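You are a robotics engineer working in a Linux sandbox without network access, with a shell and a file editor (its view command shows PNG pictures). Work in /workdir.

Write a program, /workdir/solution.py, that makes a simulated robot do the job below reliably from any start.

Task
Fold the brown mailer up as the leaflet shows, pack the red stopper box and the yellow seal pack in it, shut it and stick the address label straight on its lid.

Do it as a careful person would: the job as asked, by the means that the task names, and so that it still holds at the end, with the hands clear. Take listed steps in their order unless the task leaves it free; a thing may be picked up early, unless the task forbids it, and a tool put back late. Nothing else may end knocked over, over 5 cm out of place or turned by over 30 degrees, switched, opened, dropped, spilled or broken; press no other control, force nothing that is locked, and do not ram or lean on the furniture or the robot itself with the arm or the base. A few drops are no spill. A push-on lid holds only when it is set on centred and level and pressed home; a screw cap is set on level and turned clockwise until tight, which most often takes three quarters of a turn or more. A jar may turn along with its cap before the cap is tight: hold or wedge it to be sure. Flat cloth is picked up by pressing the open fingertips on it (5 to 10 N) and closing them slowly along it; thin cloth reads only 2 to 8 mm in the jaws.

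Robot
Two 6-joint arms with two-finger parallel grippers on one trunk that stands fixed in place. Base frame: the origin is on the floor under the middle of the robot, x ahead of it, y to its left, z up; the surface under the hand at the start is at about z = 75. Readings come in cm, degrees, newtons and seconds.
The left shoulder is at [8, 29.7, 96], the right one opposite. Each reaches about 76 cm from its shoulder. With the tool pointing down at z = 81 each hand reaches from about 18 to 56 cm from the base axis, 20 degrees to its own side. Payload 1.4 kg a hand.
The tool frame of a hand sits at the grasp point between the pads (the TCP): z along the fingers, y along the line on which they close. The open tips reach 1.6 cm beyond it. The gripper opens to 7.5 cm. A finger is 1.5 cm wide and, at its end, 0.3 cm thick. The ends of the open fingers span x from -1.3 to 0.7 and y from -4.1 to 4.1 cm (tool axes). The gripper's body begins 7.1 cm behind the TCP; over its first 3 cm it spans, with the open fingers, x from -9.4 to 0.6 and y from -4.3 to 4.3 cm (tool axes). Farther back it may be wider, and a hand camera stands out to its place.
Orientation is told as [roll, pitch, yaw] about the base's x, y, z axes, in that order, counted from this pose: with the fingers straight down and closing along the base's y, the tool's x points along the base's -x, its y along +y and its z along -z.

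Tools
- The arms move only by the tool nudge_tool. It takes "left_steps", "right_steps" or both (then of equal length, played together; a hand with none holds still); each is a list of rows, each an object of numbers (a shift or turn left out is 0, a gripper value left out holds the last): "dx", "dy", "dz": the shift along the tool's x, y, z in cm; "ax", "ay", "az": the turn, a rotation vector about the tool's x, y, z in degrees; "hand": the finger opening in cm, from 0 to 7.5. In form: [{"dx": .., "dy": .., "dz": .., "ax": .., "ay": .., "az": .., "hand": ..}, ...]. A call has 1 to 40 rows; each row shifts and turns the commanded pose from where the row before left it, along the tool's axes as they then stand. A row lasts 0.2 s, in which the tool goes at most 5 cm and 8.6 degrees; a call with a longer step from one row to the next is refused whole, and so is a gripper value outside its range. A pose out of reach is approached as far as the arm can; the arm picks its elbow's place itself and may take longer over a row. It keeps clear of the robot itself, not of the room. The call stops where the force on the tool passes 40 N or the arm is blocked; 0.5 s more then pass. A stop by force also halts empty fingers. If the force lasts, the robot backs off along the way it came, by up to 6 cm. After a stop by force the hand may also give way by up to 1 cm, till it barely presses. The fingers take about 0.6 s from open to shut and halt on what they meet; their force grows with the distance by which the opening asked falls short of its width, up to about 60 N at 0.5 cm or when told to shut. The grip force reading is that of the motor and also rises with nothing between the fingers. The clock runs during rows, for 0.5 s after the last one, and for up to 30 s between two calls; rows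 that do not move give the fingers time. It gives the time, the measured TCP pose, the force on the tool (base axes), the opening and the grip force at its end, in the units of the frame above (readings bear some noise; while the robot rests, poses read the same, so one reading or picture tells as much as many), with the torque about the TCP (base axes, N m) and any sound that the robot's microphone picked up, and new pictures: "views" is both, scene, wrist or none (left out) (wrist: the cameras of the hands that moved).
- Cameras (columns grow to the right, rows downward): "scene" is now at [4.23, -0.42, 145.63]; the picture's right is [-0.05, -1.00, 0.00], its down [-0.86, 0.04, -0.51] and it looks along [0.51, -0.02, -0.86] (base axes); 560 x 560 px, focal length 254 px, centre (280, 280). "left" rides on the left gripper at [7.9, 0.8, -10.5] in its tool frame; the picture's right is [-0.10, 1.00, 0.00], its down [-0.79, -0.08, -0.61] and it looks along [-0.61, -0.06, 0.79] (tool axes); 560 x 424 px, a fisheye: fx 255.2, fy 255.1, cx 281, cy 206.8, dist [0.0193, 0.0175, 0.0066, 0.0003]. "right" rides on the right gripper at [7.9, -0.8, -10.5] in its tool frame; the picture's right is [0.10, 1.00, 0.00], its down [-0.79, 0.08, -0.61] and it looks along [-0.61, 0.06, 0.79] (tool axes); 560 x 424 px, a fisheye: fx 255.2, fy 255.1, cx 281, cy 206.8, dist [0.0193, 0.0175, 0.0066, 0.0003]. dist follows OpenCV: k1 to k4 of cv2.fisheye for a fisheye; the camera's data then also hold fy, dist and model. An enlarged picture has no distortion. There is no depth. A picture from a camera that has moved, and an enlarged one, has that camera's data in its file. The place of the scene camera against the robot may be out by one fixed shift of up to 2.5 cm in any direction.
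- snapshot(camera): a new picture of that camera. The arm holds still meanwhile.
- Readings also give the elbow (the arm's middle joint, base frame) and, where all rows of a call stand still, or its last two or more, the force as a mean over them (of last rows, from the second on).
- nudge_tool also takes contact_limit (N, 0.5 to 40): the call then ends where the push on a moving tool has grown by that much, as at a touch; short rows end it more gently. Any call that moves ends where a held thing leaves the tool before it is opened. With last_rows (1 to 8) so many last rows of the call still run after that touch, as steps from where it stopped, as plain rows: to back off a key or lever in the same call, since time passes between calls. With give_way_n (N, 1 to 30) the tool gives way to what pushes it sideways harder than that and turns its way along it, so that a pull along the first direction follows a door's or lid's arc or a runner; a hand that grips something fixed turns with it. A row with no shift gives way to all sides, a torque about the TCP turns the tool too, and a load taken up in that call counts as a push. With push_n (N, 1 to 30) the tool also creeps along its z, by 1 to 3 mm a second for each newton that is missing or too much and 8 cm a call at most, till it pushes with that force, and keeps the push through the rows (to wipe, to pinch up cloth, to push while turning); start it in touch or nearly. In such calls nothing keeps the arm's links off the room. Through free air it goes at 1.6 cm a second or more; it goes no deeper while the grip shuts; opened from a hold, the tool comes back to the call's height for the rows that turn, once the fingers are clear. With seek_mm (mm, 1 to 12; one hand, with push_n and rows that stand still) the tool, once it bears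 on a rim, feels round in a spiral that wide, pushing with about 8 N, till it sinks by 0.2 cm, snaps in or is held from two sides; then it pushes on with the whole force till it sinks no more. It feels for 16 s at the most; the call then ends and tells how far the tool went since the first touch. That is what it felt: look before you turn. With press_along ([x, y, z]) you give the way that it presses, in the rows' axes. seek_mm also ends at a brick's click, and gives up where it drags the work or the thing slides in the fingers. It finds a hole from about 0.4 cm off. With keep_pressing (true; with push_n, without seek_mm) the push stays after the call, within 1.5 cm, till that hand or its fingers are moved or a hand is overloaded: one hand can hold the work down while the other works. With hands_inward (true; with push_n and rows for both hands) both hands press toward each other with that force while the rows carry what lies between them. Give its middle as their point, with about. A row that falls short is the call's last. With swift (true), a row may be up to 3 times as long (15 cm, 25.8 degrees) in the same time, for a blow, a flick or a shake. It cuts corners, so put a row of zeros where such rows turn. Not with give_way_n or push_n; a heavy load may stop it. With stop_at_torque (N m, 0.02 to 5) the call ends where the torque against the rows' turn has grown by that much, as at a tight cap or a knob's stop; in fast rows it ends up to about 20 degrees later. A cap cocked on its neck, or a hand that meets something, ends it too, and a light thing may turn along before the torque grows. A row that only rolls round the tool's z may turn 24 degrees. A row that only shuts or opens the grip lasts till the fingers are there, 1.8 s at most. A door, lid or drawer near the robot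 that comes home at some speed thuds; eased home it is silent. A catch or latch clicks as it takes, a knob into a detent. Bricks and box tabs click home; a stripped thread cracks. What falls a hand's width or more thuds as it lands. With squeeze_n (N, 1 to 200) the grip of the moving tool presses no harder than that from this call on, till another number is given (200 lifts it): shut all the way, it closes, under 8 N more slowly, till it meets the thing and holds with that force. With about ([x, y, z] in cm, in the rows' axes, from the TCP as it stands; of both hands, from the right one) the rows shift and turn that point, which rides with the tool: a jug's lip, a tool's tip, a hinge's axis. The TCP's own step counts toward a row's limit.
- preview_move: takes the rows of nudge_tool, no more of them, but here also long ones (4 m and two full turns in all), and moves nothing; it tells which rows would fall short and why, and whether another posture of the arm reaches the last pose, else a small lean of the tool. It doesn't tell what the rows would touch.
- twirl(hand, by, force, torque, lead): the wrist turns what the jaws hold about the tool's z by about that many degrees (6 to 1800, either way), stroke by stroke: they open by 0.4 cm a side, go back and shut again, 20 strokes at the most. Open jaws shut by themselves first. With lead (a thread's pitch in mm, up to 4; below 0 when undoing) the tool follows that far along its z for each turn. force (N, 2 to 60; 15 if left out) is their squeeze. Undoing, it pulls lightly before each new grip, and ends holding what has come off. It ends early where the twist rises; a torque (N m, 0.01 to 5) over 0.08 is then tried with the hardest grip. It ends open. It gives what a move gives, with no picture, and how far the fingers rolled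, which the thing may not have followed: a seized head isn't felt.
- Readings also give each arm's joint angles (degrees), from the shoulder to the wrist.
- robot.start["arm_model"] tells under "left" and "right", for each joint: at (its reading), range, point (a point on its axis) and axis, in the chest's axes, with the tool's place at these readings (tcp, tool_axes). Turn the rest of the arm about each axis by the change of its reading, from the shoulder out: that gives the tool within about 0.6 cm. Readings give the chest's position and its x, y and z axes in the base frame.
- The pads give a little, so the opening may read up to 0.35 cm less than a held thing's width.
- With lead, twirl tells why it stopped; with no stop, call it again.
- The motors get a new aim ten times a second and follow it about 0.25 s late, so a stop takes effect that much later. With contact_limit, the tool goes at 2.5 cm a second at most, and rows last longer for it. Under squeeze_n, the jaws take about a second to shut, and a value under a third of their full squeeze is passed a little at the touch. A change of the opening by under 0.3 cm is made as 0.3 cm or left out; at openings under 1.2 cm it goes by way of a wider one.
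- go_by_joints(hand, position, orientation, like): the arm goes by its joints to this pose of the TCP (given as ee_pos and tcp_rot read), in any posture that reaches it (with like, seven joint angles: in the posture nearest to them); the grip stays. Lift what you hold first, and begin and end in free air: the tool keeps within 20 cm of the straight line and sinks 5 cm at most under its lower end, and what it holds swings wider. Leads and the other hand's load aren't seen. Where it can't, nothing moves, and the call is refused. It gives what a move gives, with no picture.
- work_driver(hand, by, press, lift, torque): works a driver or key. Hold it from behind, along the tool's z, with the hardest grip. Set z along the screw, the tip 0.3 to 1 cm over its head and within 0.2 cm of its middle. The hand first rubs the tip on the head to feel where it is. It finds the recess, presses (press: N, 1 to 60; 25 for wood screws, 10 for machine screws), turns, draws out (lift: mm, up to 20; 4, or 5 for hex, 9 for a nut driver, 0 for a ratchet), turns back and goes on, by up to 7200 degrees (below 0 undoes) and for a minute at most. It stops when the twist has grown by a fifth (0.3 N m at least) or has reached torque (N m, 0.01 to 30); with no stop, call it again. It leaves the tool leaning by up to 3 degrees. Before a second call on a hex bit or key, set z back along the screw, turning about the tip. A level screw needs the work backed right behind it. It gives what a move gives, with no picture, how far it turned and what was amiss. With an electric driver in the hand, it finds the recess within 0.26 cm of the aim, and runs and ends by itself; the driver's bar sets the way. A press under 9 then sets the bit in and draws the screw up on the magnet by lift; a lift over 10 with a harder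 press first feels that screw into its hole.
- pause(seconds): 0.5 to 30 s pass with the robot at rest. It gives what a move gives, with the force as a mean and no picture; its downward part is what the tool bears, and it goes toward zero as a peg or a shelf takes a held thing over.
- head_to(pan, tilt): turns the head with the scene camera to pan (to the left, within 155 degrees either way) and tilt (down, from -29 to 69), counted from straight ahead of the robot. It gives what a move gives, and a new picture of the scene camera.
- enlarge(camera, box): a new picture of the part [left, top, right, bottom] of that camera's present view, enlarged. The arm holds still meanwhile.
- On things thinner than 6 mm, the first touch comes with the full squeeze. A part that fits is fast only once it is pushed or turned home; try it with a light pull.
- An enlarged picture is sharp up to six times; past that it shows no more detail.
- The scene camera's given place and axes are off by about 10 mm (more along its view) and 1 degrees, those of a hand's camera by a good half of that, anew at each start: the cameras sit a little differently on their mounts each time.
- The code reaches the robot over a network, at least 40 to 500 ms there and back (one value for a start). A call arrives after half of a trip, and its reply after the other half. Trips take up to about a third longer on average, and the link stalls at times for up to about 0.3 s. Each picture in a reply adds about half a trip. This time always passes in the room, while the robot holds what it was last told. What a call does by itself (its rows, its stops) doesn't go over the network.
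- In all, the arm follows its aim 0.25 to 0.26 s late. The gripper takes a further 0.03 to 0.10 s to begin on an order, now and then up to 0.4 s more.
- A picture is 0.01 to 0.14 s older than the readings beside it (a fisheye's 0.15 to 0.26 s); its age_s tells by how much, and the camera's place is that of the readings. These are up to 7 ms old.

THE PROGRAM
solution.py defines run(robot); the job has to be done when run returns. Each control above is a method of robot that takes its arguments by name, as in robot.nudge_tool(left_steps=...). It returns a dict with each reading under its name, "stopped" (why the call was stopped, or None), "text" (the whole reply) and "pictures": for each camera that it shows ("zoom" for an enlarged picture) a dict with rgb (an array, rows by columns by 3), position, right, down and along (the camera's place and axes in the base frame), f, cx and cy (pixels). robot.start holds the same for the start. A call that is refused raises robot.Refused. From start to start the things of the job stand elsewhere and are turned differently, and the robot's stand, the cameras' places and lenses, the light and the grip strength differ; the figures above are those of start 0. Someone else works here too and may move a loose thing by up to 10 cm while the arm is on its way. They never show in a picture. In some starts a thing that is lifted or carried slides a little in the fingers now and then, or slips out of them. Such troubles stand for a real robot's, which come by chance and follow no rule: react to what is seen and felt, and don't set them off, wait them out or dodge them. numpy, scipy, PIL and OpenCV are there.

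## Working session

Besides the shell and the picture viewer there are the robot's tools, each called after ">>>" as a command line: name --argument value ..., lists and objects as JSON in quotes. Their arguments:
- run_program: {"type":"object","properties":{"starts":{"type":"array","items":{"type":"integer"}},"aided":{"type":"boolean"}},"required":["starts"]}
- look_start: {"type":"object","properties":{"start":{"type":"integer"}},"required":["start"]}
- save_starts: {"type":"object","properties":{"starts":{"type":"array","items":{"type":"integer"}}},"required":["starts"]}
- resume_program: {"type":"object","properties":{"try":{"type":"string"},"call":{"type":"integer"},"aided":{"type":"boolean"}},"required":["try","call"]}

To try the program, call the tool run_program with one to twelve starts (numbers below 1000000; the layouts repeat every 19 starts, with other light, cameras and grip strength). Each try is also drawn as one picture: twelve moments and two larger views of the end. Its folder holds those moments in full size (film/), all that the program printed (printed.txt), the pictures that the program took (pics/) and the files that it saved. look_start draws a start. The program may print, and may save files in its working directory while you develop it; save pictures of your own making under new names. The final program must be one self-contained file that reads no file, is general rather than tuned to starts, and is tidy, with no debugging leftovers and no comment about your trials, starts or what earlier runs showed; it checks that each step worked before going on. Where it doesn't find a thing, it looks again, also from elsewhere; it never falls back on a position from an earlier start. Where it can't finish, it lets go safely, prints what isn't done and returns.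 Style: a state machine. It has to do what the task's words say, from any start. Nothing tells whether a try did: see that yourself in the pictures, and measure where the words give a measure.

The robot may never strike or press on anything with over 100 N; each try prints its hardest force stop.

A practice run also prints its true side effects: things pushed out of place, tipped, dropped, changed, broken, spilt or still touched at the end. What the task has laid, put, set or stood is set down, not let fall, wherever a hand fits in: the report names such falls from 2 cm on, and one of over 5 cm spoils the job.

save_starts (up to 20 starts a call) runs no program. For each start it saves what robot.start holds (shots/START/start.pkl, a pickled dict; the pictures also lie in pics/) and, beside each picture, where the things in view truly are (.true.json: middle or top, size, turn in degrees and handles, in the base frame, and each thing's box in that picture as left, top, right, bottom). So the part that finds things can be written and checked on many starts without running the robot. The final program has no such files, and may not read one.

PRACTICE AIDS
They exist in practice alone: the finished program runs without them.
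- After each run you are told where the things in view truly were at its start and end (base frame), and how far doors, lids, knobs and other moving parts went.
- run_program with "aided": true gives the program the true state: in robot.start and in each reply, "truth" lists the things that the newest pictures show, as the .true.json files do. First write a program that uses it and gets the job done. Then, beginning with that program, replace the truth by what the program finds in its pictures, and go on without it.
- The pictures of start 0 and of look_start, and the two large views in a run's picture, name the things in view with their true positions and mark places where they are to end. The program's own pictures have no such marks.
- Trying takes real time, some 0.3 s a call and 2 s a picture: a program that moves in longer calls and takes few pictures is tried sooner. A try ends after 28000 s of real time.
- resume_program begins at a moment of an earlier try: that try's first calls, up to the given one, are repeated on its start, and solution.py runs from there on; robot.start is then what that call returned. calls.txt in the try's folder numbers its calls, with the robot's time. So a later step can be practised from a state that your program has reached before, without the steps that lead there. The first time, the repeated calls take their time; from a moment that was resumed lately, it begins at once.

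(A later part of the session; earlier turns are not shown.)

```bash
cd /workdir/dev; cat f2.py
```

```text
class Frame:
    """The mailer's frame as one hand sees it: u toward the lid, w toward that hand's side, z up."""
    def __init__(s,h,o,M): s.h,s.o,s.M,s.s=h,o,M,SIDE[h]
    def d(s,u,w,z): return s.M@vec(u,s.s*w,z)
    def p(s,u,w,z): return s.o+s.d(u,w,z)
    def R(s,yaw=0,out=0,back=0,swing=0):
        return s.M@turn(EX,-s.s*out)@turn(EY,-back)@turn(EX,-s.s*swing)@turn(EZ,-s.s*yaw)@DOWN
    def way(s,tip,R,o=0,finger=0,F=None):
        # finger: -1 the inner one (at yaw 0; the near one at yaw 90), +1 the outer one
        off=TIP+vec(0,s.s*finger*o/2,0);t=s.p(*tip);R=s.R(*R)
        return at(t,R,o,off) if F is None else push(s.h,t,R,s.d(*F),o,off)
def fr(g,h): return Frame(h,*g.box)
def see(g,size=50,**expect):
    g.angles.update({n.replace('_',' '):a for n,a in expect.items()});g.zoom(g.box[0]+EZ*4,size);g.truth();g.box=frame(g)
def angle(g,n): return g.angles.get(n,90)
def go(g,h,ways,**k): return g.move({h:ways},**k)
def rise(g,h,dz=14,o=None):
    p,R=g.pose(h);go(g,h,[(p,R,None),(p+EZ*dz,R,o)],speed=2)
def away(g,h,o=0): go(g,h,g.jpath(h,vec(30,SIDE[h]*27,93),DOWN,o))
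def press(g,h,u,w,R,F=15,o=0,high=12):
    f=fr(g,h)
    go(g,h,g.jpath(h,*f.way((u,w,high),R,o))+[f.way((u,w,1.5),R,o)])
    go(g,h,[f.way((u,w,.25),R,o),f.way((u,w,.25),R,o,F=(0,0,-F))],speed=.6)
def arc(r,a,n=0):
    a=np.radians(a);return r*np.cos(a)+n*np.sin(a),r*np.sin(a)-n*np.cos(a)
def back_ear(g,h):
    f=fr(g,h);k=OTHER[h];U=8.5;b=P_['earback']
    press(g,k,U,5.5,(0,15,b))
    go(g,h,g.jpath(h,*f.way((U,16.4,9),(0,7,b),7.5,1))+[f.way((U,16.4,1.3),(0,7,b),7.5,1)])
    go(g,h,[f.way((U,16.4,0),(0,7,b),7.5,1,(0,0,-3)),f.way((U,15.1,0),(0,7,b),7.5,1,(0,-5,-3))],speed=.5)
    W=[]
    for a in (7,14,21,28,35,42):
        w,z=arc(5.6,a);fw,fz=arc(-5,a,-1)
        W.append(f.way((U,9.48+w,z+.3),(0,7-.6*a,b),7.5,1,(0,fw,fz)))
    go(g,h,W,speed=.6)
    go(g,h,[f.way((U,15.2,5),(0,-15,b),7.5,1),f.way((U,17,6),(0,7,b),7.5,1),f.way((U,17.3,4),(0,35,b),0),f.way((U,16.6,1.2),(0,35,b),0)])
    see(g)
    W=[f.way((U,16,.3),(0,35,b)),f.way((U,13.7,.4),(0,35,b))]
    for a in range(20,171,15):
        w,z=arc(4.2,a,.3);fw,fz=arc(0,a,-1.5)
        W.append(f.way((U,9.48+w,z+.12),(0,35-max(0,a-110)*.5,b),F=(0,fw,fz)))
    W.append(f.way((U,5.5,.8),(0,5,b),F=(0,0,-3)))
    go(g,h,W,speed=1);see(g)
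    go(g,h,[f.way((U,6,3),(0,5,b)),f.way((U,9,5),(0,10,b)),f.way((U,11,9),(0,10,b))],speed=1.5)
    rise(g,k,10);see(g)
def unpinch(g,h,o=5,dz=7):
    p,R=g.pose(h);go(g,h,[(p,R,None),(p,R,o),(p+EZ*dz,R,o)],speed=2)
def carry(g,h,c,yaw=0,speed=1.5):
    o,M=g.box;T=turn(EZ,yaw)@M.T;p,R=g.cmd[h];o1=vec(*c,75)
    go(g,h,[(o1+T@(p-o),T@R,None)],speed=speed);g.box=(o1,turn(EZ,yaw))
def haul(g,h,c,yaw=0):
    grip_ear(g,h,0,25);see(g);carry(g,h,c,yaw);see(g)
def grip_ear(g,h,a,b):
    f=fr(g,h);u,z=arc(4.2,a,-4.0);R=f.R(0,0,b);p=f.p(6.15+u,9.48,z+.12)
    go(g,h,g.jpath(h,p+EZ*6,R,4)+[(p,R,4)]);go(g,h,[(p,R,0)],squeeze_n=200)
    return g.pose(h)+(a,)
def tip_up(g,k,a):
    f=fr(g,k);T=turn(f.d(1,0,0),-a*f.s);c=f.p(0,9.8,0);p,R=g.cmd[k]
    return (c+T@(p-c),T@R,None)

MY=1.6
def about(pose,c,T): return (c+T@(pose[0]-c),T@pose[1])+tuple(pose[2:])
def servo(g,h,p,n=3,tol=.25,most=3):
    for i in range(n):
        e=p-g.pose(h)[0]
        if np.linalg.norm(e)<tol: break
        e*=min(1,most/np.linalg.norm(e));go(g,h,[(g.cmd[h][0]+e*.9,g.cmd[h][1],None)],speed=.6)
def front_wall(g,h):
    k=OTHER[h];V=2;t=P_['out'];L=45;f=fr(g,h);keep=g.cmd[k]+(None,);o=7.5;R=(90,0,L,t)
    go(g,h,g.jpath(h,*f.way((-15,V,7),R,o,-1)))
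    go(g,k,[about(keep,f.p(13,0,0),turn(g.box[1]@EY,12))],speed=.6,spin=3);see(g);f=fr(g,h)
    go(g,h,[f.way((-14.5,V,1.1),R,o,-1),f.way((-12,V,1.1),R,o,-1),f.way((-10.3,V,1.6),R,o,-1)],speed=1)
    go(g,k,[keep],speed=.6,spin=3);unpinch(g,k,3,8);see(g)
    press(g,k,2.5,2.5,(25,20,8),F=20);see(g);f=fr(g,h)
    W=[];r=5.5;F=MY*19/r
    for a in range(30,136,15):
        u,z=arc(r,a,.3+1.2*max(0,1-a/75));fu,fz=arc(0,a,-F)
        W.append(f.way((-6.15-u,V,z+.12),R,o,-1,F=(-fu,0,fz)))
    go(g,h,W,speed=1);see(g)
    for N in P_['NN']:
        u,z=arc(6,160,.3);fu,fz=arc(0,160,-N);go(g,h,[f.way((-6.15-u,V,z+.12),R,o,-1,F=(-fu,0,fz))],speed=.6);see(g)
    if P_['hold']: g.call('pause',seconds=P_['hold']);see(g)
    go(g,h,[f.way((u,V,z),R,o,-1) for u,z in ((-1.5,3),(-5,5.5),(-8,8))]+[f.way((-8,V+8,13),(90,t,10),o,-1)],speed=1.5)
    see(g)
def ear_pose(f,e,o,r=3.7,z=3.8,du=0):
    P=f.way((-6.15+du,9.48+r,z),(-90,0,0),o);return about(P,f.p(-6.15,9.48,0),turn(EZ,-f.s*e))
def front_ear(g,h):
    f=fr(g,h);E=P_['E'][h=='right']
    go(g,h,g.jpath(h,*ear_pose(f,10,7.5,2.7,10,-1.8))+[ear_pose(f,10,7.5,2.7,3.8,-1.8)])
    go(g,h,[ear_pose(f,10,o,r,3.8,du) for o,r,du in ((6,2.8,-1.4),(4.5,3,-1),(3,3.3,-.5),(1.5,3.6,0),(0,3.7,0),(0,3.7,0))],speed=1,squeeze_n=200);see(g)
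    go(g,h,[ear_pose(f,e,0) for e in np.linspace(10,E,11)],speed=1);see(g)
    if P_['ehold']: g.call('pause',seconds=P_['ehold']);see(g)
    go(g,h,[ear_pose(f,e,0) for e in np.linspace(E,90,5)]+[ear_pose(f,90,3),ear_pose(f,90,3,z=9)],speed=1.5);see(g)
def turn_ear(g,h,grip,angles,F=6,slide=0,drag=0):
    f=fr(g,h);p,R,a0=grip;c=f.p(6.15,9.48,.12);W=[]
    for a,s in zip(angles,np.broadcast_to(slide,len(angles))):
        T=turn(g.box[1]@-EY,a-a0);M=MY*19*min(1,a/14);d=f.d(s,0,0)
        W.append(pushing(h,c+d+T@(p-c),T@R,-F*EZ+f.d(drag,0,0),c+d+f.d(-M/F,0,0))+(None,))
    go(g,h,W,speed=.8,spin=4)
def back_wall(g,h):
    k=OTHER[h];b=P_['b0']
    away(g,h);G=g.pose(k)+(0,);turn_ear(g,k,G,[0,15,38]);see(g)
    G=grip_ear(g,h,angle(g,'back wall'),b);turn_ear(g,h,G,[G[2]]);unpinch(g,k,3,0)
    f=fr(g,k);p,R=g.cmd[k];go(g,k,[(p-R[:,2]*7,R,3),(p-R[:,2]*7+f.d(-3,10,3),f.R(0,10,20),3)]);see(g)
    aim=P_['aim'];S=P_['sx']-g.box[0][0];turn_ear(g,h,G,np.linspace(G[2],aim,5),slide=np.linspace(0,S,5),F=P_['bF'],drag=P_['drag']);box=g.box;see(g)
    for i in range(3):
        a=angle(g,'back wall')
        if abs(a-P_['aim'])<1.5: break
        aim+=P_['aim']-a;now=g.box;g.box=box;turn_ear(g,h,G,[aim],slide=S);see(g)
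def side(g,h):
    f=fr(g,h);k=OTHER[h];U=P_['U'];b=P_['sb'];keep=g.cmd[k]+(None,)
    go(g,h,g.jpath(h,*f.way((U,27,8),(0,40,15),0)))
    go(g,k,[tip_up(g,k,12)],speed=.5,spin=3)
    go(g,h,[f.way((U,26,2.5),(0,40,15),0),f.way((U,22.4,3),(0,40,15),0)],speed=1.5)
    go(g,k,[keep],speed=.5,spin=3);see(g,60);f=fr(g,h)
    W=[f.way((U,w,z),(0,t,b),o,-1,(0,-fw,fz)) for w,z,t,o,fw,fz in ((19.7,7.4,42,2,.7,.7),(15.8,10.5,45,5,1.3,0),(12,11.3,45,6.7,1.5,-.5),(8.7,11,45,6.7,1.7,-1))]
    W+=[f.way((U,10,z),(0,t,b),o,1,(0,-P_['N'],-2)) for z,t,o in ((5.2,45,6.7),(5,27,6.1),(4.4,8,5.4))]
    go(g,h,W,speed=1,squeeze_n=200);see(g,40)
def palm(g,h,o,F,U=2,b=40,z=.9):
    f=fr(g,h);p,R,_=f.way((U,9.5,z),(0,0,b),0);return pushing(h,p,R,-F*EZ,p+R@vec(.6,0,-7.1))+(o,)
def clinch(g,h):
    f=fr(g,h);U=P_['U'];b=P_['sb'];Z=P_['Z'];B=P_['cb'];U2=P_['cu']
    go(g,h,[f.way((u,10,z),(0,0,l),o,1,(0,-2,-3)) for u,z,l,o in ((U,3,b,4.8),(U2,Z,B,4.6))],speed=.8,spin=3)
    go(g,h,[f.way((U2,10,Z+.2),(0,0,B),o,1,(0,0,0)) for o in (3.5,2.5,1.5)]+[f.way((U2,9.5,Z+.2),(0,0,B),0)],speed=.5);see(g,30)
    for i in range(3):
        g.heard=None;f=fr(g,h);go(g,h,[g.cmd[h]+(0,)],squeeze_n=P_['sq']);see(g,30)
        go(g,h,[palm(g,h,0,F,U2,B,P_['pz']) for F in (4,P_['pF'])],speed=.4);see(g,30)
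        if g.heard: break
        P=g.cmd[h]+(0,);go(g,h,[about(P,f.p(0,9.5,7.5),turn(f.M@EX,a)) for a in (4,-4,0)],speed=.5,spin=2);see(g,30)
        if g.heard: break
        go(g,h,[g.pose(h)+(0,)],squeeze_n=200);see(g,30)
    go(g,h,[g.cmd[h]+(2.2,)],squeeze_n=200);see(g,30)
    go(g,h,[palm(g,h,2.2,0,U2,B,2.5),fr(g,h).way((0,9.5,3),(0,0,32),2.2)],speed=1);see(g,30)
    if abs(angle(g,h+' wall top')-90)>12: raise SystemExit
def wing_pose(f,th,ph,o,F=0,tool=None):
    P=f.way((6.25,12.7,15),(90,P_["wo"],0),o)
    if tool is not None: P=about(P,f.p(6.25,11.7,0),turn(EZ,f.s*(tool-th)))
    p,R,o=about(about(P,f.p(6.25,8.7,0),turn(EZ,f.s*th)),f.p(6.25,0,7.2),turn(f.M@EY,-ph))
    return (p,R,o) if not F else pushing(f.h,p,R,-F*EZ,f.p(6.25-min(1,ph/14)*MY*8.7/F,8.7,7.2))+(o,)
def lid_frame(g,h):
    f=fr(g,h);b=angle(g,'back wall');return shifted(f,f.d(7.1*np.cos(np.radians(b)),0,0)),b-90+angle(g,'lid')
def shifted(f,d,a=0): return Frame(f.h,f.o+d,turn(EZ,a)@f.M)
def wings(g):
    F={h:lid_frame(g,h)[0] for h in SIDE};PH=P_['ph'];TH=P_['th'];A=P_['th0']
    for h,f in F.items():
        p,R,o=wing_pose(f,0,0,7,tool=A);go(g,h,g.jpath(h,p-R[:,2]*6,R,7)+[(p,R,7)])
    g.move({h:[wing_pose(f,A*k,0,o,tool=A) for k,o in ((0,5),(.3,3),(.6,1.5),(1,0),(1,0))] for h,f in F.items()},squeeze_n=200);see(g)
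    g.move({h:[wing_pose(f,th,0,0,1.5) for th in np.linspace(A,TH,7)] for h,f in F.items()},speed=1.5,spin=5);see(g)
    g.move({h:[wing_pose(f,TH,PH*k,0,P_['wF']) for k in np.linspace(0,1,6)] for h,f in F.items()},speed=1.5,spin=4);see(g,lid=47,tuck_flap=-8)
    g.lid=F['left'],PH-2;go(g,'right',[wing_pose(F['right'],TH,PH,0,P_['wF2'])]);leave_wing(g,'left')
def leave_wing(g,h):
    p,R=g.pose(h);go(g,h,[(p,R,None),(p,R,1.5)]);go(g,h,[(p-R[:,2]*5.5,R,1.5)],speed=1)
    go(g,h,[(p-R[:,2]*5.5+fr(g,h).d(3,5,3),R,1.5)]);see(g)
def e2(a): return vec(-np.sin(np.radians(a)),np.cos(np.radians(a)))
def blade(f,h,ph,t,lean,d,gap=0,F=None):
    E=vec(6.25,7.2)+12*e2(ph)+6.56*e2(ph+t)+gap*e2(45+lean);R=f.R(0,P_['tout'],lean);P=f.p(E[0],P_['tv'],E[1]);p=P-R@vec(-.6-d,0,1.6-d)
    return (p,R,0) if F is None else pushing(h,p,R,f.d(F[0],0,F[1]),P)+(0,)
def edge_force(ph,t,ML,x):
    N=26*x/6.56;C=np.clip((N*(6.56+12*np.cos(np.radians(t)))-ML)/(12*np.sin(np.radians(max(t,1)))),0,P_['Cmax'])
    return N*e2(ph+t+90)-C*e2(ph+t)
def on_lid(f,a,r,F=(0,0),gap=0,v=2,R=None):
    L=vec(6.25,7.2)+r*e2(a)+(.15+gap)*e2(a-90);R=f.R(*(R or (P_['ly'],P_['lo'],0)));P=f.p(L[0],v,L[1]);p=P-R@vec(.4,0,1.6)
    return pushing(f.h,p,R,f.d(F[0],0,F[1]),P)+(0,)
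def lid_felt(g,f):
    p,R=g.pose(f.h);u,_,z=f.M.T@(p+R@vec(.4,0,1.6)-f.o);return np.degrees(np.arctan2(6.25-u,z-7.2))+1
def lid_force(a,N): return N*e2(a+90)-.35*N*e2(a)*min(1,(90-a)/30)
def lower_lid(g,k):
    f,ph=g.lid;r=8.5;R=(0,40,0)
    go(g,k,g.jpath(k,*on_lid(f,ph,r,gap=4,R=R))+[on_lid(f,ph,r,gap=1,R=R)])
    go(g,k,[on_lid(f,ph,r,lid_force(ph,2.5),R=R)],speed=.6);leave_wing(g,OTHER[k]);f,ph=lid_frame(g,k);A=P_['LA'];N=4
    for j in range(2):
        go(g,k,[on_lid(f,a,r,lid_force(a,n),R=R) for a,n in zip(np.linspace(ph,A,4),np.linspace(2.5,N,4))],speed=.8)
        for i in range(3):
            e=A-lid_felt(g,f)
            if e<2.5 or e>30: break
            N+=e*.0175*r/.45;go(g,k,[on_lid(f,A,r,lid_force(A,N),R=R)],speed=.5)
        g.note('   T felt %.0f N %.1f'%(lid_felt(g,f),N));see(g)
        go(g,k,[on_lid(f,A,r,R=R),on_lid(f,42,r,gap=2,R=R)],speed=1);see(g,lid=46,tuck_flap=0);f,ph=lid_frame(g,k)
        if ph>42: break
        A+=47-ph
def bracing(g,H=0,gap=(0,0)):
    f,_=g.hold;R=f.R(P_['by'],P_['bo'],P_['bl']);C=f.p(6.4+gap[0],P_['bv'],7.3+gap[1]);p=C-R@vec(.6,-.7*f.s,-1.4)
    return (p,R,0) if H is None else pushing(f.h,p,R,f.d(-P_['bH']-H,0,-P_['bV']),C)+(0,)
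def brace(g,k):
    g.hold=lid_frame(g,k)
    go(g,k,[bracing(g,None,(1,5)),bracing(g,None,(1.5,.5))],speed=1.5);go(g,k,[bracing(g,None),bracing(g)],speed=.6);see(g)
def hold_lid(g,k):
    f,ph=lid_frame(g,k);r=P_['r2']
    go(g,k,[bracing(g,None,(.7,0)),bracing(g,None,(1,5)),on_lid(f,ph,r,gap=1.5)],speed=1.5);see(g);f,ph=lid_frame(g,k)
    servo(g,k,on_lid(f,ph,r,gap=1.5)[0],1);f.o=f.o+g.cmd[k][0]-on_lid(f,ph,r,gap=1.5)[0];g.hold=f,ph
    go(g,k,[on_lid(f,ph,r),holding(g,0)],speed=.5);see(g)
def holding(g,H,V=0,a=None):
    f,ph=g.hold;return on_lid(f,a or ph,P_['r2'],(-2-H,-P_['V4']-V))
def pinch_tuck(f,ph,t,o,back=0,F=(0,0)):
    K=vec(6.25,7.2)+12*e2(ph);d=e2(ph+t);P=K+5.2*d;sg=np.radians(P_['sg'])
    D=f.d(d[0],0,d[1]);W=f.d(0,1,0);R=axes(-np.cos(sg)*W-np.sin(sg)*D,W*np.sin(sg)-D*np.cos(sg));p=f.p(P[0],P_['pv'],P[1])-R[:,2]*back
    return pushing(f.h,p,R,f.d(F[0],0,F[1]),p)+(o,)
def crease_tuck(g,h):
    f,ph=lid_frame(g,h);t0=angle(g,'tuck flap');A=P_['pa'];T=P_['al']-A
    go(g,h,g.jpath(h,*pinch_tuck(f,ph,t0,4,6))+[pinch_tuck(f,ph,t0,4)]);go(g,h,[pinch_tuck(f,ph,t0,0)],squeeze_n=200);see(g)
    go(g,h,[pinch_tuck(f,ph+(A-ph)*x,t0+(T-t0)*x,0,F=-1.5*min(1,2*x)*e2(A+90)) for x in np.linspace(0,1,5)],speed=.8,spin=4);see(g)
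    go(g,h,[pinch_tuck(f,A,T/2,0),pinch_tuck(f,A,T/2,2),pinch_tuck(f,A,T/2,2,6)],speed=1.5);see(g,lid=A,tuck_flap=12)
def tuck(g,h):
    f,ph=lid_frame(g,h);t0=angle(g,'tuck flap');d=P_['ed'];k=OTHER[h]
    go(g,h,g.jpath(h,*blade(f,h,ph,t0,0,d,3))+[blade(f,h,ph,t0,0,d,.5)])
    for W in P_['TT']:
        g.move({h:[blade(f,h,a,t,max(0,a+t-118),d,F=edge_force(a,t,ML,x)) for a,t,ML,x in W],k:[bracing(g,1.5*x) for a,t,ML,x in W]},speed=.6);see(g)
    g.move({h:[blade(f,h,45,t,max(0,45+t-118),d) for t in (80,60,45)]+[blade(f,h,45,45,0,d,2)],k:[bracing(g)]},speed=1.5);see(g,lid=45,tuck_flap=48)
def shut(g,h):
    k=OTHER[h];f,ph=lid_frame(g,h);t0=angle(g,'tuck flap');d=P_['d'];T=P_['T'];L0=P_['L0'];N=P_['MT']/d;A=np.clip(ph,40,48);O=P_['o0'];L1=P_['L1']
    def near(ph,t,gap=0): return vec(6.25,7.2)+12*e2(ph)+d*e2(ph+t)-(.15+gap)*e2(ph+t+90)
    def way(L,lean,o,F=(0,0),finger=-1): return f.way((L[0],P_['sv'],L[1]),(90,0,lean,P_['OUT']),o,finger,(F[0],0,F[1]))
    def off(L):
        p,R=g.pose(h);return L-(f.M.T@(p+R@vec(0,-f.s*g.now[h+'_opening']/2,1.6)-f.o))[[0,2]]
    go(g,h,g.jpath(h,*way(near(ph,t0,4),L1,O))+[way(near(ph,t0,1),L1,O)]);X=np.linspace(0,1,6)
    g.move({h:[way(near(ph+(A-ph)*x,t0+(T-t0)*x),L1+(L0-L1)*x,O,N*x*e2(A+t0+(T-t0)*x+90)-P_['C2']*np.sin(3.14*x)**.5*e2(A+t0+(T-t0)*x)) for x in X],k:[bracing(g,1.5*x) for x in X]},speed=.8,spin=4);see(g)
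    f=lid_frame(g,h)[0];o=d*np.sin(np.radians(T))/np.sin(np.radians(90-A+L0))+P_['loose'];F=N*e2(A+T+90);B=np.zeros(2)
    def correct(L):
        e=off(L);g.note('   T off',np.round(e,1),np.round(F+B,1));return np.clip(e,-1.5,1.5)*vec(1/.75,1/.3)*.8*(np.abs(e)>.25)
    n=e2(A+T+90)
    for i in range(3):
        ph,t=lid_frame(g,h)[1],angle(g,'tuck flap');m=e2(ph+t+90);slip=-.7*(off(near(ph,t))@m)*m;f.o=f.o+f.d(slip[0],0,slip[1])
        B+=correct(near(A,T))
        if t>110 or ph>56: break
        go(g,h,[way(near(A,T),L0,O,F+B)],speed=.5);see(g);f=lid_frame(g,h)[0]
    go(g,h,[way(near(A,T),L0,x,F+B) for x in (5.2,o+.4,o)],speed=.5);see(g)
    B+=correct(near(A,T));a=A
    for i in range(8):
        a=min(a+7,P_['low']);F=N*e2(a+T+90)+P_['TN']*e2(a+90)*min(1,(i+1)/2)
        go(g,h,[way(near(a,T),L0+(a-A)*P_['follow'],o,F+B)],speed=.6,spin=3)
        if P_['dbg']: see(g)
        e=off(near(a,T));B+=correct(near(a,T))
        if a>=P_['low'] and e[1]>-.5: break
    def far(a,r,lean,o,N,gap=0): return way(vec(6.25,7.2)+r*e2(a)+(.15+gap)*e2(a-90),lean,o,N*e2(a+90),1)
    g.move({h:[far(a+1,8,30,5,6),far(a+2,8,18,6,6),far(a+4,8.3,10,7.5,6)],k:[bracing(g)]},speed=.6,spin=4);see(g,lid=70)
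    go(g,h,[far(80,8.6,8,7.5,7),far(90,9,5,7.5,8),far(90,9,5,7.5,15)],speed=.6);see(g)
    go(g,k,[bracing(g,None,(1,0)),bracing(g,None,(2,8))],speed=1.5);rise(g,h,8);g.call('pause',seconds=P_['wait']);see(g,26)
def thing(g,n):
    g.zoom(g.items[n],26);t=[t for t in g.now['truth'] if t['name']==n][0];g.items[n]=vec(*t['centre']);g.note('   item',t['centre'],t['yaw'],t['tilt']);return t
def pick(g,h,n,leans,backs=(0,)):
    t=thing(g,n);c=vec(*t['centre'][:2],75.8);best=None
    for lean in leans:
        for back in backs:
            for k in (0,180):
                M=turn(EZ,t['yaw']+k);R=M@turn(EY,-lean)@DOWN;p=c-M[:,0]*back-R@TIP
                if best is None and min(joints_for(h,p+EZ*z,R)[1] for z in (0,5))>6: best=(p,R,lean,back)
    if best is None: return
    p,R,lean,back=best;go(g,h,g.jpath(h,p+EZ*5,R,7.5));servo(g,h,p+EZ*5);d=g.cmd[h][0]-p-EZ*5
    go(g,h,[(p+d,R,7.5)],speed=1);servo(g,h,p,1);go(g,h,[g.cmd[h]+(0,)],squeeze_n=25);thing(g,n)
    go(g,h,[(p+EZ*5,R,0)],speed=1);thing(g,n);return lean,back,t['size'][1]
def pack(g,h,n,v):
    away(g,h,7.5);g.zoom(g.items[n],26);G=pick(g,h,n,(30,35,25,40))
    if not G:
        lean,back,w=pick(g,h,n,(50,60,70,75),(1,2,3));R=turn(EY,-lean)@DOWN;p=vec(57-back,32,75.8)-R@TIP
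        go(g,h,[(p+EZ*4,R,0)],speed=1.5);go(g,h,[(p+EZ*.5,R,0)],speed=.6);servo(g,h,p,2);go(g,h,[g.cmd[h]+(7.5,),(p+EZ*6,R,7.5)],speed=1.5)
        g.items[n]=vec(57,32,76);away(g,h,7.5);G=pick(g,h,n,(30,35,25,40))
    lean,back,w=G;see(g);f=fr(g,h);R=(0,0,lean);u=.4-back
    go(g,h,[(g.cmd[h][0]+EZ*5,g.cmd[h][1],0),f.way((u-1,27,11.5),R),f.way((u-3,22,11.5),R),f.way((u-3,v,11.5),R),f.way((u,v,10),R)],speed=2);servo(g,h,f.way((u,v,10),R)[0])
    go(g,h,[(g.cmd[h][0]-EZ*8,g.cmd[h][1],0)],speed=1);servo(g,h,f.way((u,v,1.15),R)[0],2);g.items[n]=f.p(u,v,1);thing(g,n)
    go(g,h,[g.cmd[h]+(w+.7,)]);go(g,h,[(g.cmd[h][0]+f.d(-1,-np.sign(v)*.4,10),g.cmd[h][1],None)],speed=1);go(g,h,[f.way((-4,16,13),R,w+.7)]);thing(g,n);see(g)
def label(g,az,p):
    h='right';go(g,h,g.jpath(h,vec(20,-50,97),DOWN,4.5));g.head(-35,55);g.items['address label']=vec(41,-40,82.5);t=thing(g,'address label');L=vec(*t['centre']);d=turn(EZ,t['yaw']+90)@EX
    def look(at,size=22):
        g.zoom(at,size);g.note('   label',[(x['centre'],x['yaw'],x['tilt']) for x in g.now['truth'] if 'label' in x['name']])
    z=turn(EZ,az)@d;lat=np.cross(EZ,z);R=turn(lat,p)@axes(z,lat);off=1.2*az/30;tip=L-d*2.95-np.cross(EZ,d)*off
    go(g,h,g.jpath(h,*at(tip-z*3+EZ*7,R,4.5))+[at(tip-z*3,R,4.5)]);go(g,h,[at(tip,R,4.5)],speed=1,views='wrist');look(L)
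    go(g,h,[at(tip,R,0)],squeeze_n=15,views='wrist');look(L)
    go(g,h,[at(tip+EZ*2-d,R,0)],speed=.5);go(g,h,[at(tip+EZ*8-d*2,R,0)],speed=1,views='wrist');look(L+EZ*5)
    inhand=R.T@turn(lat,p)@np.c_[d,np.cross(EZ,d),EZ];g.head(0,62);see(g);o,M=g.box;o=o+EZ*7.25
    def way(q,far,lift,op=0):
        B=M@turn(EY,q);return at(o+M@vec(4.25-far,-1.75-off,.25+lift),B@inhand.T,op)
    go(g,h,g.jpath(h,*way(35,5.9,12))+[way(35,5.9,6)],views='wrist');look(o+EZ*4,26)
    go(g,h,[way(35,5.9,4.1)],speed=.5);look(o,26);go(g,h,[way(35,6.7,2.5),way(35,7.1,1)],speed=.5,views='wrist');look(o,26)
    k='left';f=shifted(fr(g,k),EZ*7.25);R=(70,35,5);go(g,k,g.jpath(k,*f.way((2,-.5,6),R))+[f.way((2,-.5,1.5),R)]);go(g,k,[f.way((2,-.5,.25),R,F=(0,0,-6))],speed=.6);look(o,26)
    go(g,h,[way(35,7.1,1.3,1.3)]);go(g,h,[way(35,10,1.3,1.3)],speed=.5);go(g,h,[way(35,11,8,1.3)],views='wrist');look(o,26);see(g)
    rise(g,'left',8);away(g,h);away(g,'left');look(o,26);see(g,26)
P_=dict(MT=23,o0=5.6,L1=18,ly=40,sg=75,pv=3,pa=45,al=81,wo=27,E=(160,160),ehold=0,Z=1.7,cb=38,cu=1.5,sq=5,pz=1.2,pF=12,cx=43,earback=4,b0=-2,sb=32,U=-.5,N=4,aim=88,out=20,sx=40,bx=37,bF=4,drag=1.5,NN=(14,22),hold=0,eo=(2.3,2.3),ph=49,lo=40,lv=2,ll=-12,lr=8,Cmax=14,d2=4.4,L2=55,M3=55,A3=65,r2=4.3,V4=4.5,H4=2,C2=2,C3=1.5,V5=5.5,A2=46,M2=30,T2=119,dbg=1,ed2=1.2,th=95,wait=2,ed=2,LA=66,sv=-1.5,tout=20,tv=1,H=3,V=5,TT=(((47,22,12,.35),(48,32,15,.8),(49,42,15,1)),((48,55,12,1),(46,70,10,1)),((45,85,5,1),(44,100,5,1))),d=4.3,OUT=25,TN=3,V2=.5,V3=5,H3=-1.5,tight=.6,follow=.5,L0=32,loose=.2,low=67,by=30,bo=45,bl=3,bv=2,bH=2.5,bV=5,th0=20,wF=2.5,wF2=5,T=118)
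def stage(g,n):
    if n==0: away(g,'left');back_ear(g,'left');back_ear(g,'right');see(g)
    if n==1: away(g,'right');haul(g,'left',(P_['cx'],1))
    if n==2: front_wall(g,'right');rise(g,'left',12);away(g,'left');see(g)
    if n==3:
        haul(g,'right',(P_['bx'],0));front_ear(g,'left');g.G=grip_ear(g,'left',0,P_['b0']);unpinch(g,'right',3,9);see(g);front_ear(g,'right')
    if n==4: back_wall(g,'right')
    if n==5: side(g,'left');clinch(g,'left')
    if n==6:
        go(g,'left',[g.cmd['left']+(0,)],squeeze_n=25);unpinch(g,'right',3,8);p,R=g.cmd['left'];go(g,'left',[(p+vec(44,7,75)-g.box[0]*vec(1,1,0)-EZ*75,R,0)],speed=1);see(g);carry(g,'left',(43.5,7),2);see(g)
        go(g,'right',[fr(g,'right').way((-2,16,11),(0,10,30),0)]);side(g,'right');clinch(g,'right')
        for h in SIDE: unpinch(g,h,3,7);p,R=g.cmd[h];go(g,h,[(p+fr(g,h).d(-3,10,3),R,3)])
        see(g)
    if n==6.5: away(g,'right');pack(g,'left','yellow seal pack',-3.1);pack(g,'left','red stopper box',3.2);away(g,'left')
    if n==7: wings(g);lower_lid(g,'left');brace(g,'left')
    if n==8: crease_tuck(g,'right')
    if n==8.5: tuck(g,'right')
    if n==9: shut(g,'right')
    if n==10: label(g,35,20)

def run(robot):
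    V=FP[robot.start['pictures']['scene']['f']]
    g=Rig(robot);g.items={'red stopper box':vec(49.5,30.2,76),'yellow seal pack':vec(71,26,76)};g.truth();g.head(0,62);g.box=frame(g);g.truth()
    g.fixed=[block_points(vec(45.2,-39.5,0),0,(12,12,7.5))]
    try:
        P_.update(NN=(20,))
        if V==1: P_.update(sq=8,pF=16)
        if V==2: P_.update(sv=-1,sq=3)
        if V==3: P_.update(Z=2.3,sq=12,pF=20)
        for n in (0,1,2,3,4,5,6,6.5,7,8,8.5,9,10):
            if n==6.5 and V>=2: continue
            g.note('== stage',n);stage(g,n);g.save()
    finally: g.save()
```

```bash
cd /workdir/dev; cat s1.py; echo ------; cat fin/z_dev.py; echo ------; cat vt.py; echo -----; cat mk1.py build.py; echo ----; cat lay.py
```

```text
def zoom(A,c,p,size):
    d=np.array(p)-c['position'];u=c['cx']+c['f']*(d@c['right'])/(d@c['along']);v=c['cy']+c['f']*(d@c['down'])/(d@c['along']);k=size/2*c['f']/(d@c['along'])
    return A.call('enlarge',camera='scene',box=[int(u-k),int(v-k),int(u-k)+int(2*k),int(v-k)+int(2*k)])
def place_of(A):
    m=[t for t in A.now['truth'] if t['name']=='brown mailer'][0];return vec(*m['centre'][:2],wrap(m['yaw']+90))
def stroke(A,pair,start,goal,points):
    def pegs(place,out=0,height=0,squeeze=0,down=0,drag=None):
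        spots={h:peg_spot(peg,place,out)+EZ*height for h,peg in zip(SIDE,pair)};P={}
        for (h,spot),peg in zip(spots.items(),pair):
            F=squeeze*unit(spots[OTHER[h]]-spot)-down*EZ
            if drag is not None: F=F+2.2*unit(peg_spot(peg,drag)-spot+1e-6)
            P[h]=pushing(h,peg_pose(h,spot),F,spot)
        return P
    def both(*L,**k): A.move({h:[P[h] for P in L] for h in SIDE},**k)
    for h in SIDE: A.go(h,*A.way_to(h,pegs(start,2.5,5)[h],points))
    both(pegs(start,2.5,1.3),speed=2);both(pegs(start,2.5,0,0,5),pegs(start,0,0,3.5,5),speed=.6);note('engaged',*[A.point(h,LOW_CORNER)-peg_spot(p,start) for h,p in zip(SIDE,pair)])
    S=between(start,goal);both(*[pegs(a,0,0,1,5.5,2*a-b) for a,b in zip(S[1:],S)],speed=1.2,spin=5);note('arrived',*[A.point(h,LOW_CORNER)-peg_spot(p,goal) for h,p in zip(SIDE,pair)])
    both(pegs(goal,1,0,0,1),pegs(goal,1.5,2),pegs(goal,1.5,7),speed=1.5)
def run(robot):
    robot=Logged(robot);A=Arms(robot)
    try:
        floor=np.array([(x,y,83.) for x in range(20,80,3) for y in range(-60,60,3)])
        for h in SIDE: A.go(h,*A.way_to(h,parking(h),floor))
        cam=A.call('head_to',pan=0,tilt=62)['pictures']['scene'];T={t['name']:t for t in A.now['truth']};P=place_of(A)
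        for n in ('red stopper box','yellow seal pack','address label'):
            if n in T: zoom(A,cam,T[n]['centre'],24)
        l=T['address label'];F=block_points(vec(*l['centre'])+turn(EZ,l['yaw']+90)@EX*4.2,l['yaw'],(12,12,7.5));room=Room(rectangle({0:20,1:25,3:19,4:24,5:16,8:27,10:17,12:20,13:15,15:17,17:31.5,18:17}[min(LAY,key=lambda k:np.abs(LAY[k]-P).sum())],90,-70,50),F)
        mid=put(vec(8,0,0),P);zoom(A,cam,mid,68);pts=np.vstack([F,put(FLAT,P)])
        spots=put(np.array([(u,v,0) for u in np.arange(-9,29,1.) for v in np.arange(-21,22,1.) if (abs(u)<=2.5) or (abs(v)<=5 and -9<u<27) or (abs(v)<=11 and abs(u)<=9)]),P)
        for rnd,(want,touch) in enumerate((((36,22),0),((50,3),1))):
            S={}
            for h,s in SIDE.items():
                for spot in sorted(spots,key=lambda q:np.linalg.norm(q[:2]-(want[0],P[1]+s*want[1]))):
                    R=turn(EX,-s*35)@turn(EY,-10)@DOWN;pose=Pose(spot+EZ*1.8-R@TIP,R,0)
                    if room.admits(h,pose,2,10) and all(gap(pose_balls(h,pose),pose_balls(k,q))>4 and np.linalg.norm(q.p-pose.p)>9 for k,q in S.items()): S[h]=pose;break
            for h in S: A.go(h,*A.way_to(h,S[h],pts))
            zoom(A,cam,mid,68)
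            if touch:
                A.move({h:[pushing(h,shifted(S[h],-EZ*1.5),-4*EZ,S[h].p)] for h in S},speed=.5);zoom(A,cam,mid,68);A.move({h:[shifted(S[h],EZ*3)] for h in S})
        for i in range(4):
            if np.abs((P-vec(36,3,0))/vec(2,2,5)).max()<1: break
            pair,goal=shoves(room,P,vec(36,3,0))[0]
            note('stroke',pair,P,goal);stroke(A,pair,P,goal,np.vstack([F,put(FLAT,P)]));zoom(A,cam,put(vec(8,0,0),goal),68);P=place_of(A)
    except Trouble as e: note('TROUBLE',e)
    finally: save_log()
------
import pickle as _pickle, time as _time
_LOG = []
def note(*a):
    def f(x):
        if isinstance(x, (float, np.floating)): return '%.2f' % x
        if isinstance(x, np.ndarray): return str(np.round(x, 1).tolist()).replace(' ', '')
        return str(x)
    print(len(_LOG), *map(f, a), file=open('log.txt', 'a'))
class Logged:
    def __init__(s, robot):
        s.robot = robot; s.start = robot.start; s.Refused = robot.Refused; s.last = dict(robot.start); s.said = {}
    def __getattr__(s, name):
        def call(**k):
            r = getattr(s.robot, name)(**k); s.last.update(r)
            keep = {a: b for a, b in s.last.items() if a not in ('text', 'arm_model', 'heard', 'pictures', 'truth') and 'reach' not in a}
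            keep.update({a: b for a, b in r.items() if a != 'text'})
            _LOG.append((name, k, keep))
            for a, b in r.items():
                if (a in ('heard', 'stopped') and b) or 'out of reach' in a: note('  !!', a, str(b)[:170])
            for h in SIDE:
                if h + '_steps' in k:
                    p, R = vec(*r[h + '_ee_pos']), from_rpy(r[h + '_tcp_rot'])
                    note('   .', h[0], 't%.0f' % r['time'], 'tip', p + R @ TIP, 'F', vec(*r[h + '_ft_force']), 'o', r[h + '_opening'])
            if name == 'enlarge':
                out = []
                for t in [t for t in r.get('truth', []) if 'centre' in t]:
                    n = t['name'].replace('brown mailer', '').strip().replace('left ', 'L').replace('right ', 'R').replace('front ', 'f').replace('back ', 'b').replace(' wall', '').replace('lid wing', 'wing').replace(' flap', '')
                    v = round(t['now']) if 'now' in t else '%s %s %s' % (str(t['centre']).replace(' ', ''), t['yaw'] + (90 if n in ('', 'address label') else 0), t['tilt'])
                    if s.said.get(n, 0) != v: out.append('%s %s' % (n[:6] or 'M', v))
                    s.said[n] = v
                if out: note('  T', '; '.join(out))
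            return r
        return call
def save_log(): _pickle.dump(_LOG, open('log.pkl', 'wb'))
------
import pickle,glob,sys,time
from core import *
exec(open('vis.py').read())
NOFIX=(np.eye(3),np.zeros(3))
def arms_of(r,grow=.3):
    B=[arm_balls(h,joints_for(h,np.array(r[h+'_ee_pos']),from_rpy(r[h+'_tcp_rot']))[0],r[h+'_opening']) for h in SIDE]
    c,rad=np.vstack([b[0] for b in B]),np.concatenate([b[1] for b in B]);return c,rad+grow+(rad>3)*.8
def shots(run):
    L=pickle.load(open(glob.glob('/workdir/runs/%s*/log.pkl'%run)[0],'rb'));A={};out=[];S=None
    if L[0][1].get('skip'): A={n:90 for n in NAMES if 'wall' in n or 'ear' in n}
    for i,(n,k,r,c) in enumerate(L):
        th={t['name'].replace('brown mailer','').strip():t for t in r.get('truth',[])}
        A.update({n:t['now'] for n,t in th.items() if 'now' in t})
        if n=='enlarge' and '' in th and k['camera']=='scene':
            m=th[''];out.append(dict(i=i+1,pic=r['pictures']['zoom'],r=r,S=Shape(vec(*m['centre'][:2],75),turn(EZ,m['yaw']+90),A),tilt=m['tilt'],th=th))
    return out
def tint_of(V):
    w=V.warm[::4,::4].ravel();h,e=np.histogram(w,np.arange(-.5,1.5,.02));h=ndimage.gaussian_filter1d(h*1.,2);a=e[h.argmax()];m=e[:-1]>a+.3
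    return a,e[:-1][m][h[m].argmax()]
def draw(V,S,S2=None,balls=False):
    im=cv2.resize(V.rgb,None,fx=2,fy=2);P=lambda p:tuple(np.round(p*2+.5).astype(int))
    for X,cols in ((S2,((0,0,255),)*2),(S,((0,255,0),(255,0,0)))):
        if X is None: continue
        _,p,a,o=X.edges(V)
        for q,k in zip(V.project(p),o): cv2.circle(im,P(q),2,cols[0 if k else 1],-1)
    if balls:
        for c,r in zip(*V.arms): cv2.circle(im,P(V.project(c)),int(2*r*V.f/((c-V.position)@V.axes[:,2])),(255,255,0),1)
    return im
def sheet(I,cols,size,out='/tmp/a.png'):
    I=[cv2.resize(i,(size,size),interpolation=cv2.INTER_AREA) for i in I];I+=[I[0]*0]*(-len(I)%cols)
    cv2.imwrite(out,np.vstack([np.hstack(I[i:i+cols]) for i in range(0,len(I),cols)])[...,::-1])
def onto(S,T):
    "the fix that takes shape S onto T";R=T.M@S.M.T;return R,T.origin-R@S.origin
def compose(a,b): return a[0]@b[0],a[0]@b[1]+a[1]
yaw=lambda S:np.degrees(np.arctan2(S.M[1,0],S.M[0,0]))
def tint_of(V):
    w=V.warm[::3,::3][V.light[::3,::3]>np.log(60)];t=w.mean()
    for i in range(10): a,b=np.median(w[w<t]),np.median(w[w>t]);t=(a+b)/2
    return a,b
def exact(z):
    S=z['S'];A=[];b=[]
    for n,t in z['th'].items():
        if n in NAMES or n=='':
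            u,v,_=S.M.T@(vec(*t['centre'])-S.origin)
            if n in ('','lid','tuck flap','front wall','back wall'): A.append((0,1,u));b.append(v)
            if n=='' or 'outer' in n or 'inner' in n or 'top' in n: A.append((1,0,-v));b.append(u)
    x=np.linalg.lstsq(np.r_[A,[(0,0,6)]],np.r_[b,0],rcond=None)[0]
    return Shape(S.origin+S.M@vec(x[0],x[1],0),turn(EZ,np.degrees(x[2]))@S.M,S.angles)
def true_fix(Z,n=8):
    tint=tint_of(View(Z[0]['pic'],NOFIX));F=[]
    for z in [z for z in Z if z['tilt']==0][:n]:
        T=exact(z);V=View(z['pic'],NOFIX,arms_of(z['r']),tint);w,S=locate(V,T,5,(0,));S,d=refine(V,S,(3,3,2,1,1,3),{});R,t=onto(S,T);c=vec(40,0,75)
        F.append(np.r_[rotvec(R),R@c+t-c])
    m=np.median(F,0);R=from_rotvec(m[:3]);return (R,m[3:]+c-R@c),tint,np.array(F)
def finger_lines(r,h):
    p,R,o=np.array(r[h+'_ee_pos']),from_rpy(r[h+'_tcp_rot']),r[h+'_opening']
    return [p+np.array([(.6,s*o/2,-7.1),(.6,s*o/2,1.6),(-.6,s*o/2,1.6),(-9.3,s*o/2,-7.1)])@R.T for s in (1,-1)]+[p+np.array([(7.9,.8*SIDE[h],-10.5),(7.9,.8*SIDE[h],-10.3)])@R.T]
-----
from build import source
from lay import layouts
L=layouts();w=lambda a:(a+180)%360-180
s=source(['fin/a_core.py','fin/c_arms.py','fin/d_plan.py','fin/z_dev.py','s1.py'])+'\nLAY={%s}\n'%','.join('%d:vec(%g,%g,%g)'%(k,*L[k]['brown mailer']['centre'][:2],w(L[k]['brown mailer']['yaw']+90)) for k in (0,1,3,4,5,8,10,12,13,15,17,18))
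open('../solution.py','w').write(s)
# build.py FILE ... [-o OUT] : concatenate; with --final strip the notes
import sys,re
def source(files,final=False):
    s='\n\n'.join(open('/workdir/dev/'+f).read() for f in files)
    if final: s=re.sub(r'(?m)^\s*note\(.*\n','',s)
    return s
if __name__=='__main__':
    s=source([a for a in sys.argv[1:] if a[0]!='-'],'--final' in sys.argv);compile(s,'s','exec');open('/workdir/solution.py','w').write(s);print(len(s.split('\n')),'lines')
----
import json,glob,numpy as np
def layouts():
    out={}
    for s in range(19):
        T={}
        for f in glob.glob('/workdir/shots/%d/pics/*.true.json'%s):
            t=json.load(open(f));t=t if type(t)==list else t.get('things',t)
            for x in t: T[x['name']]=x
        out[s]=T
    return out
```

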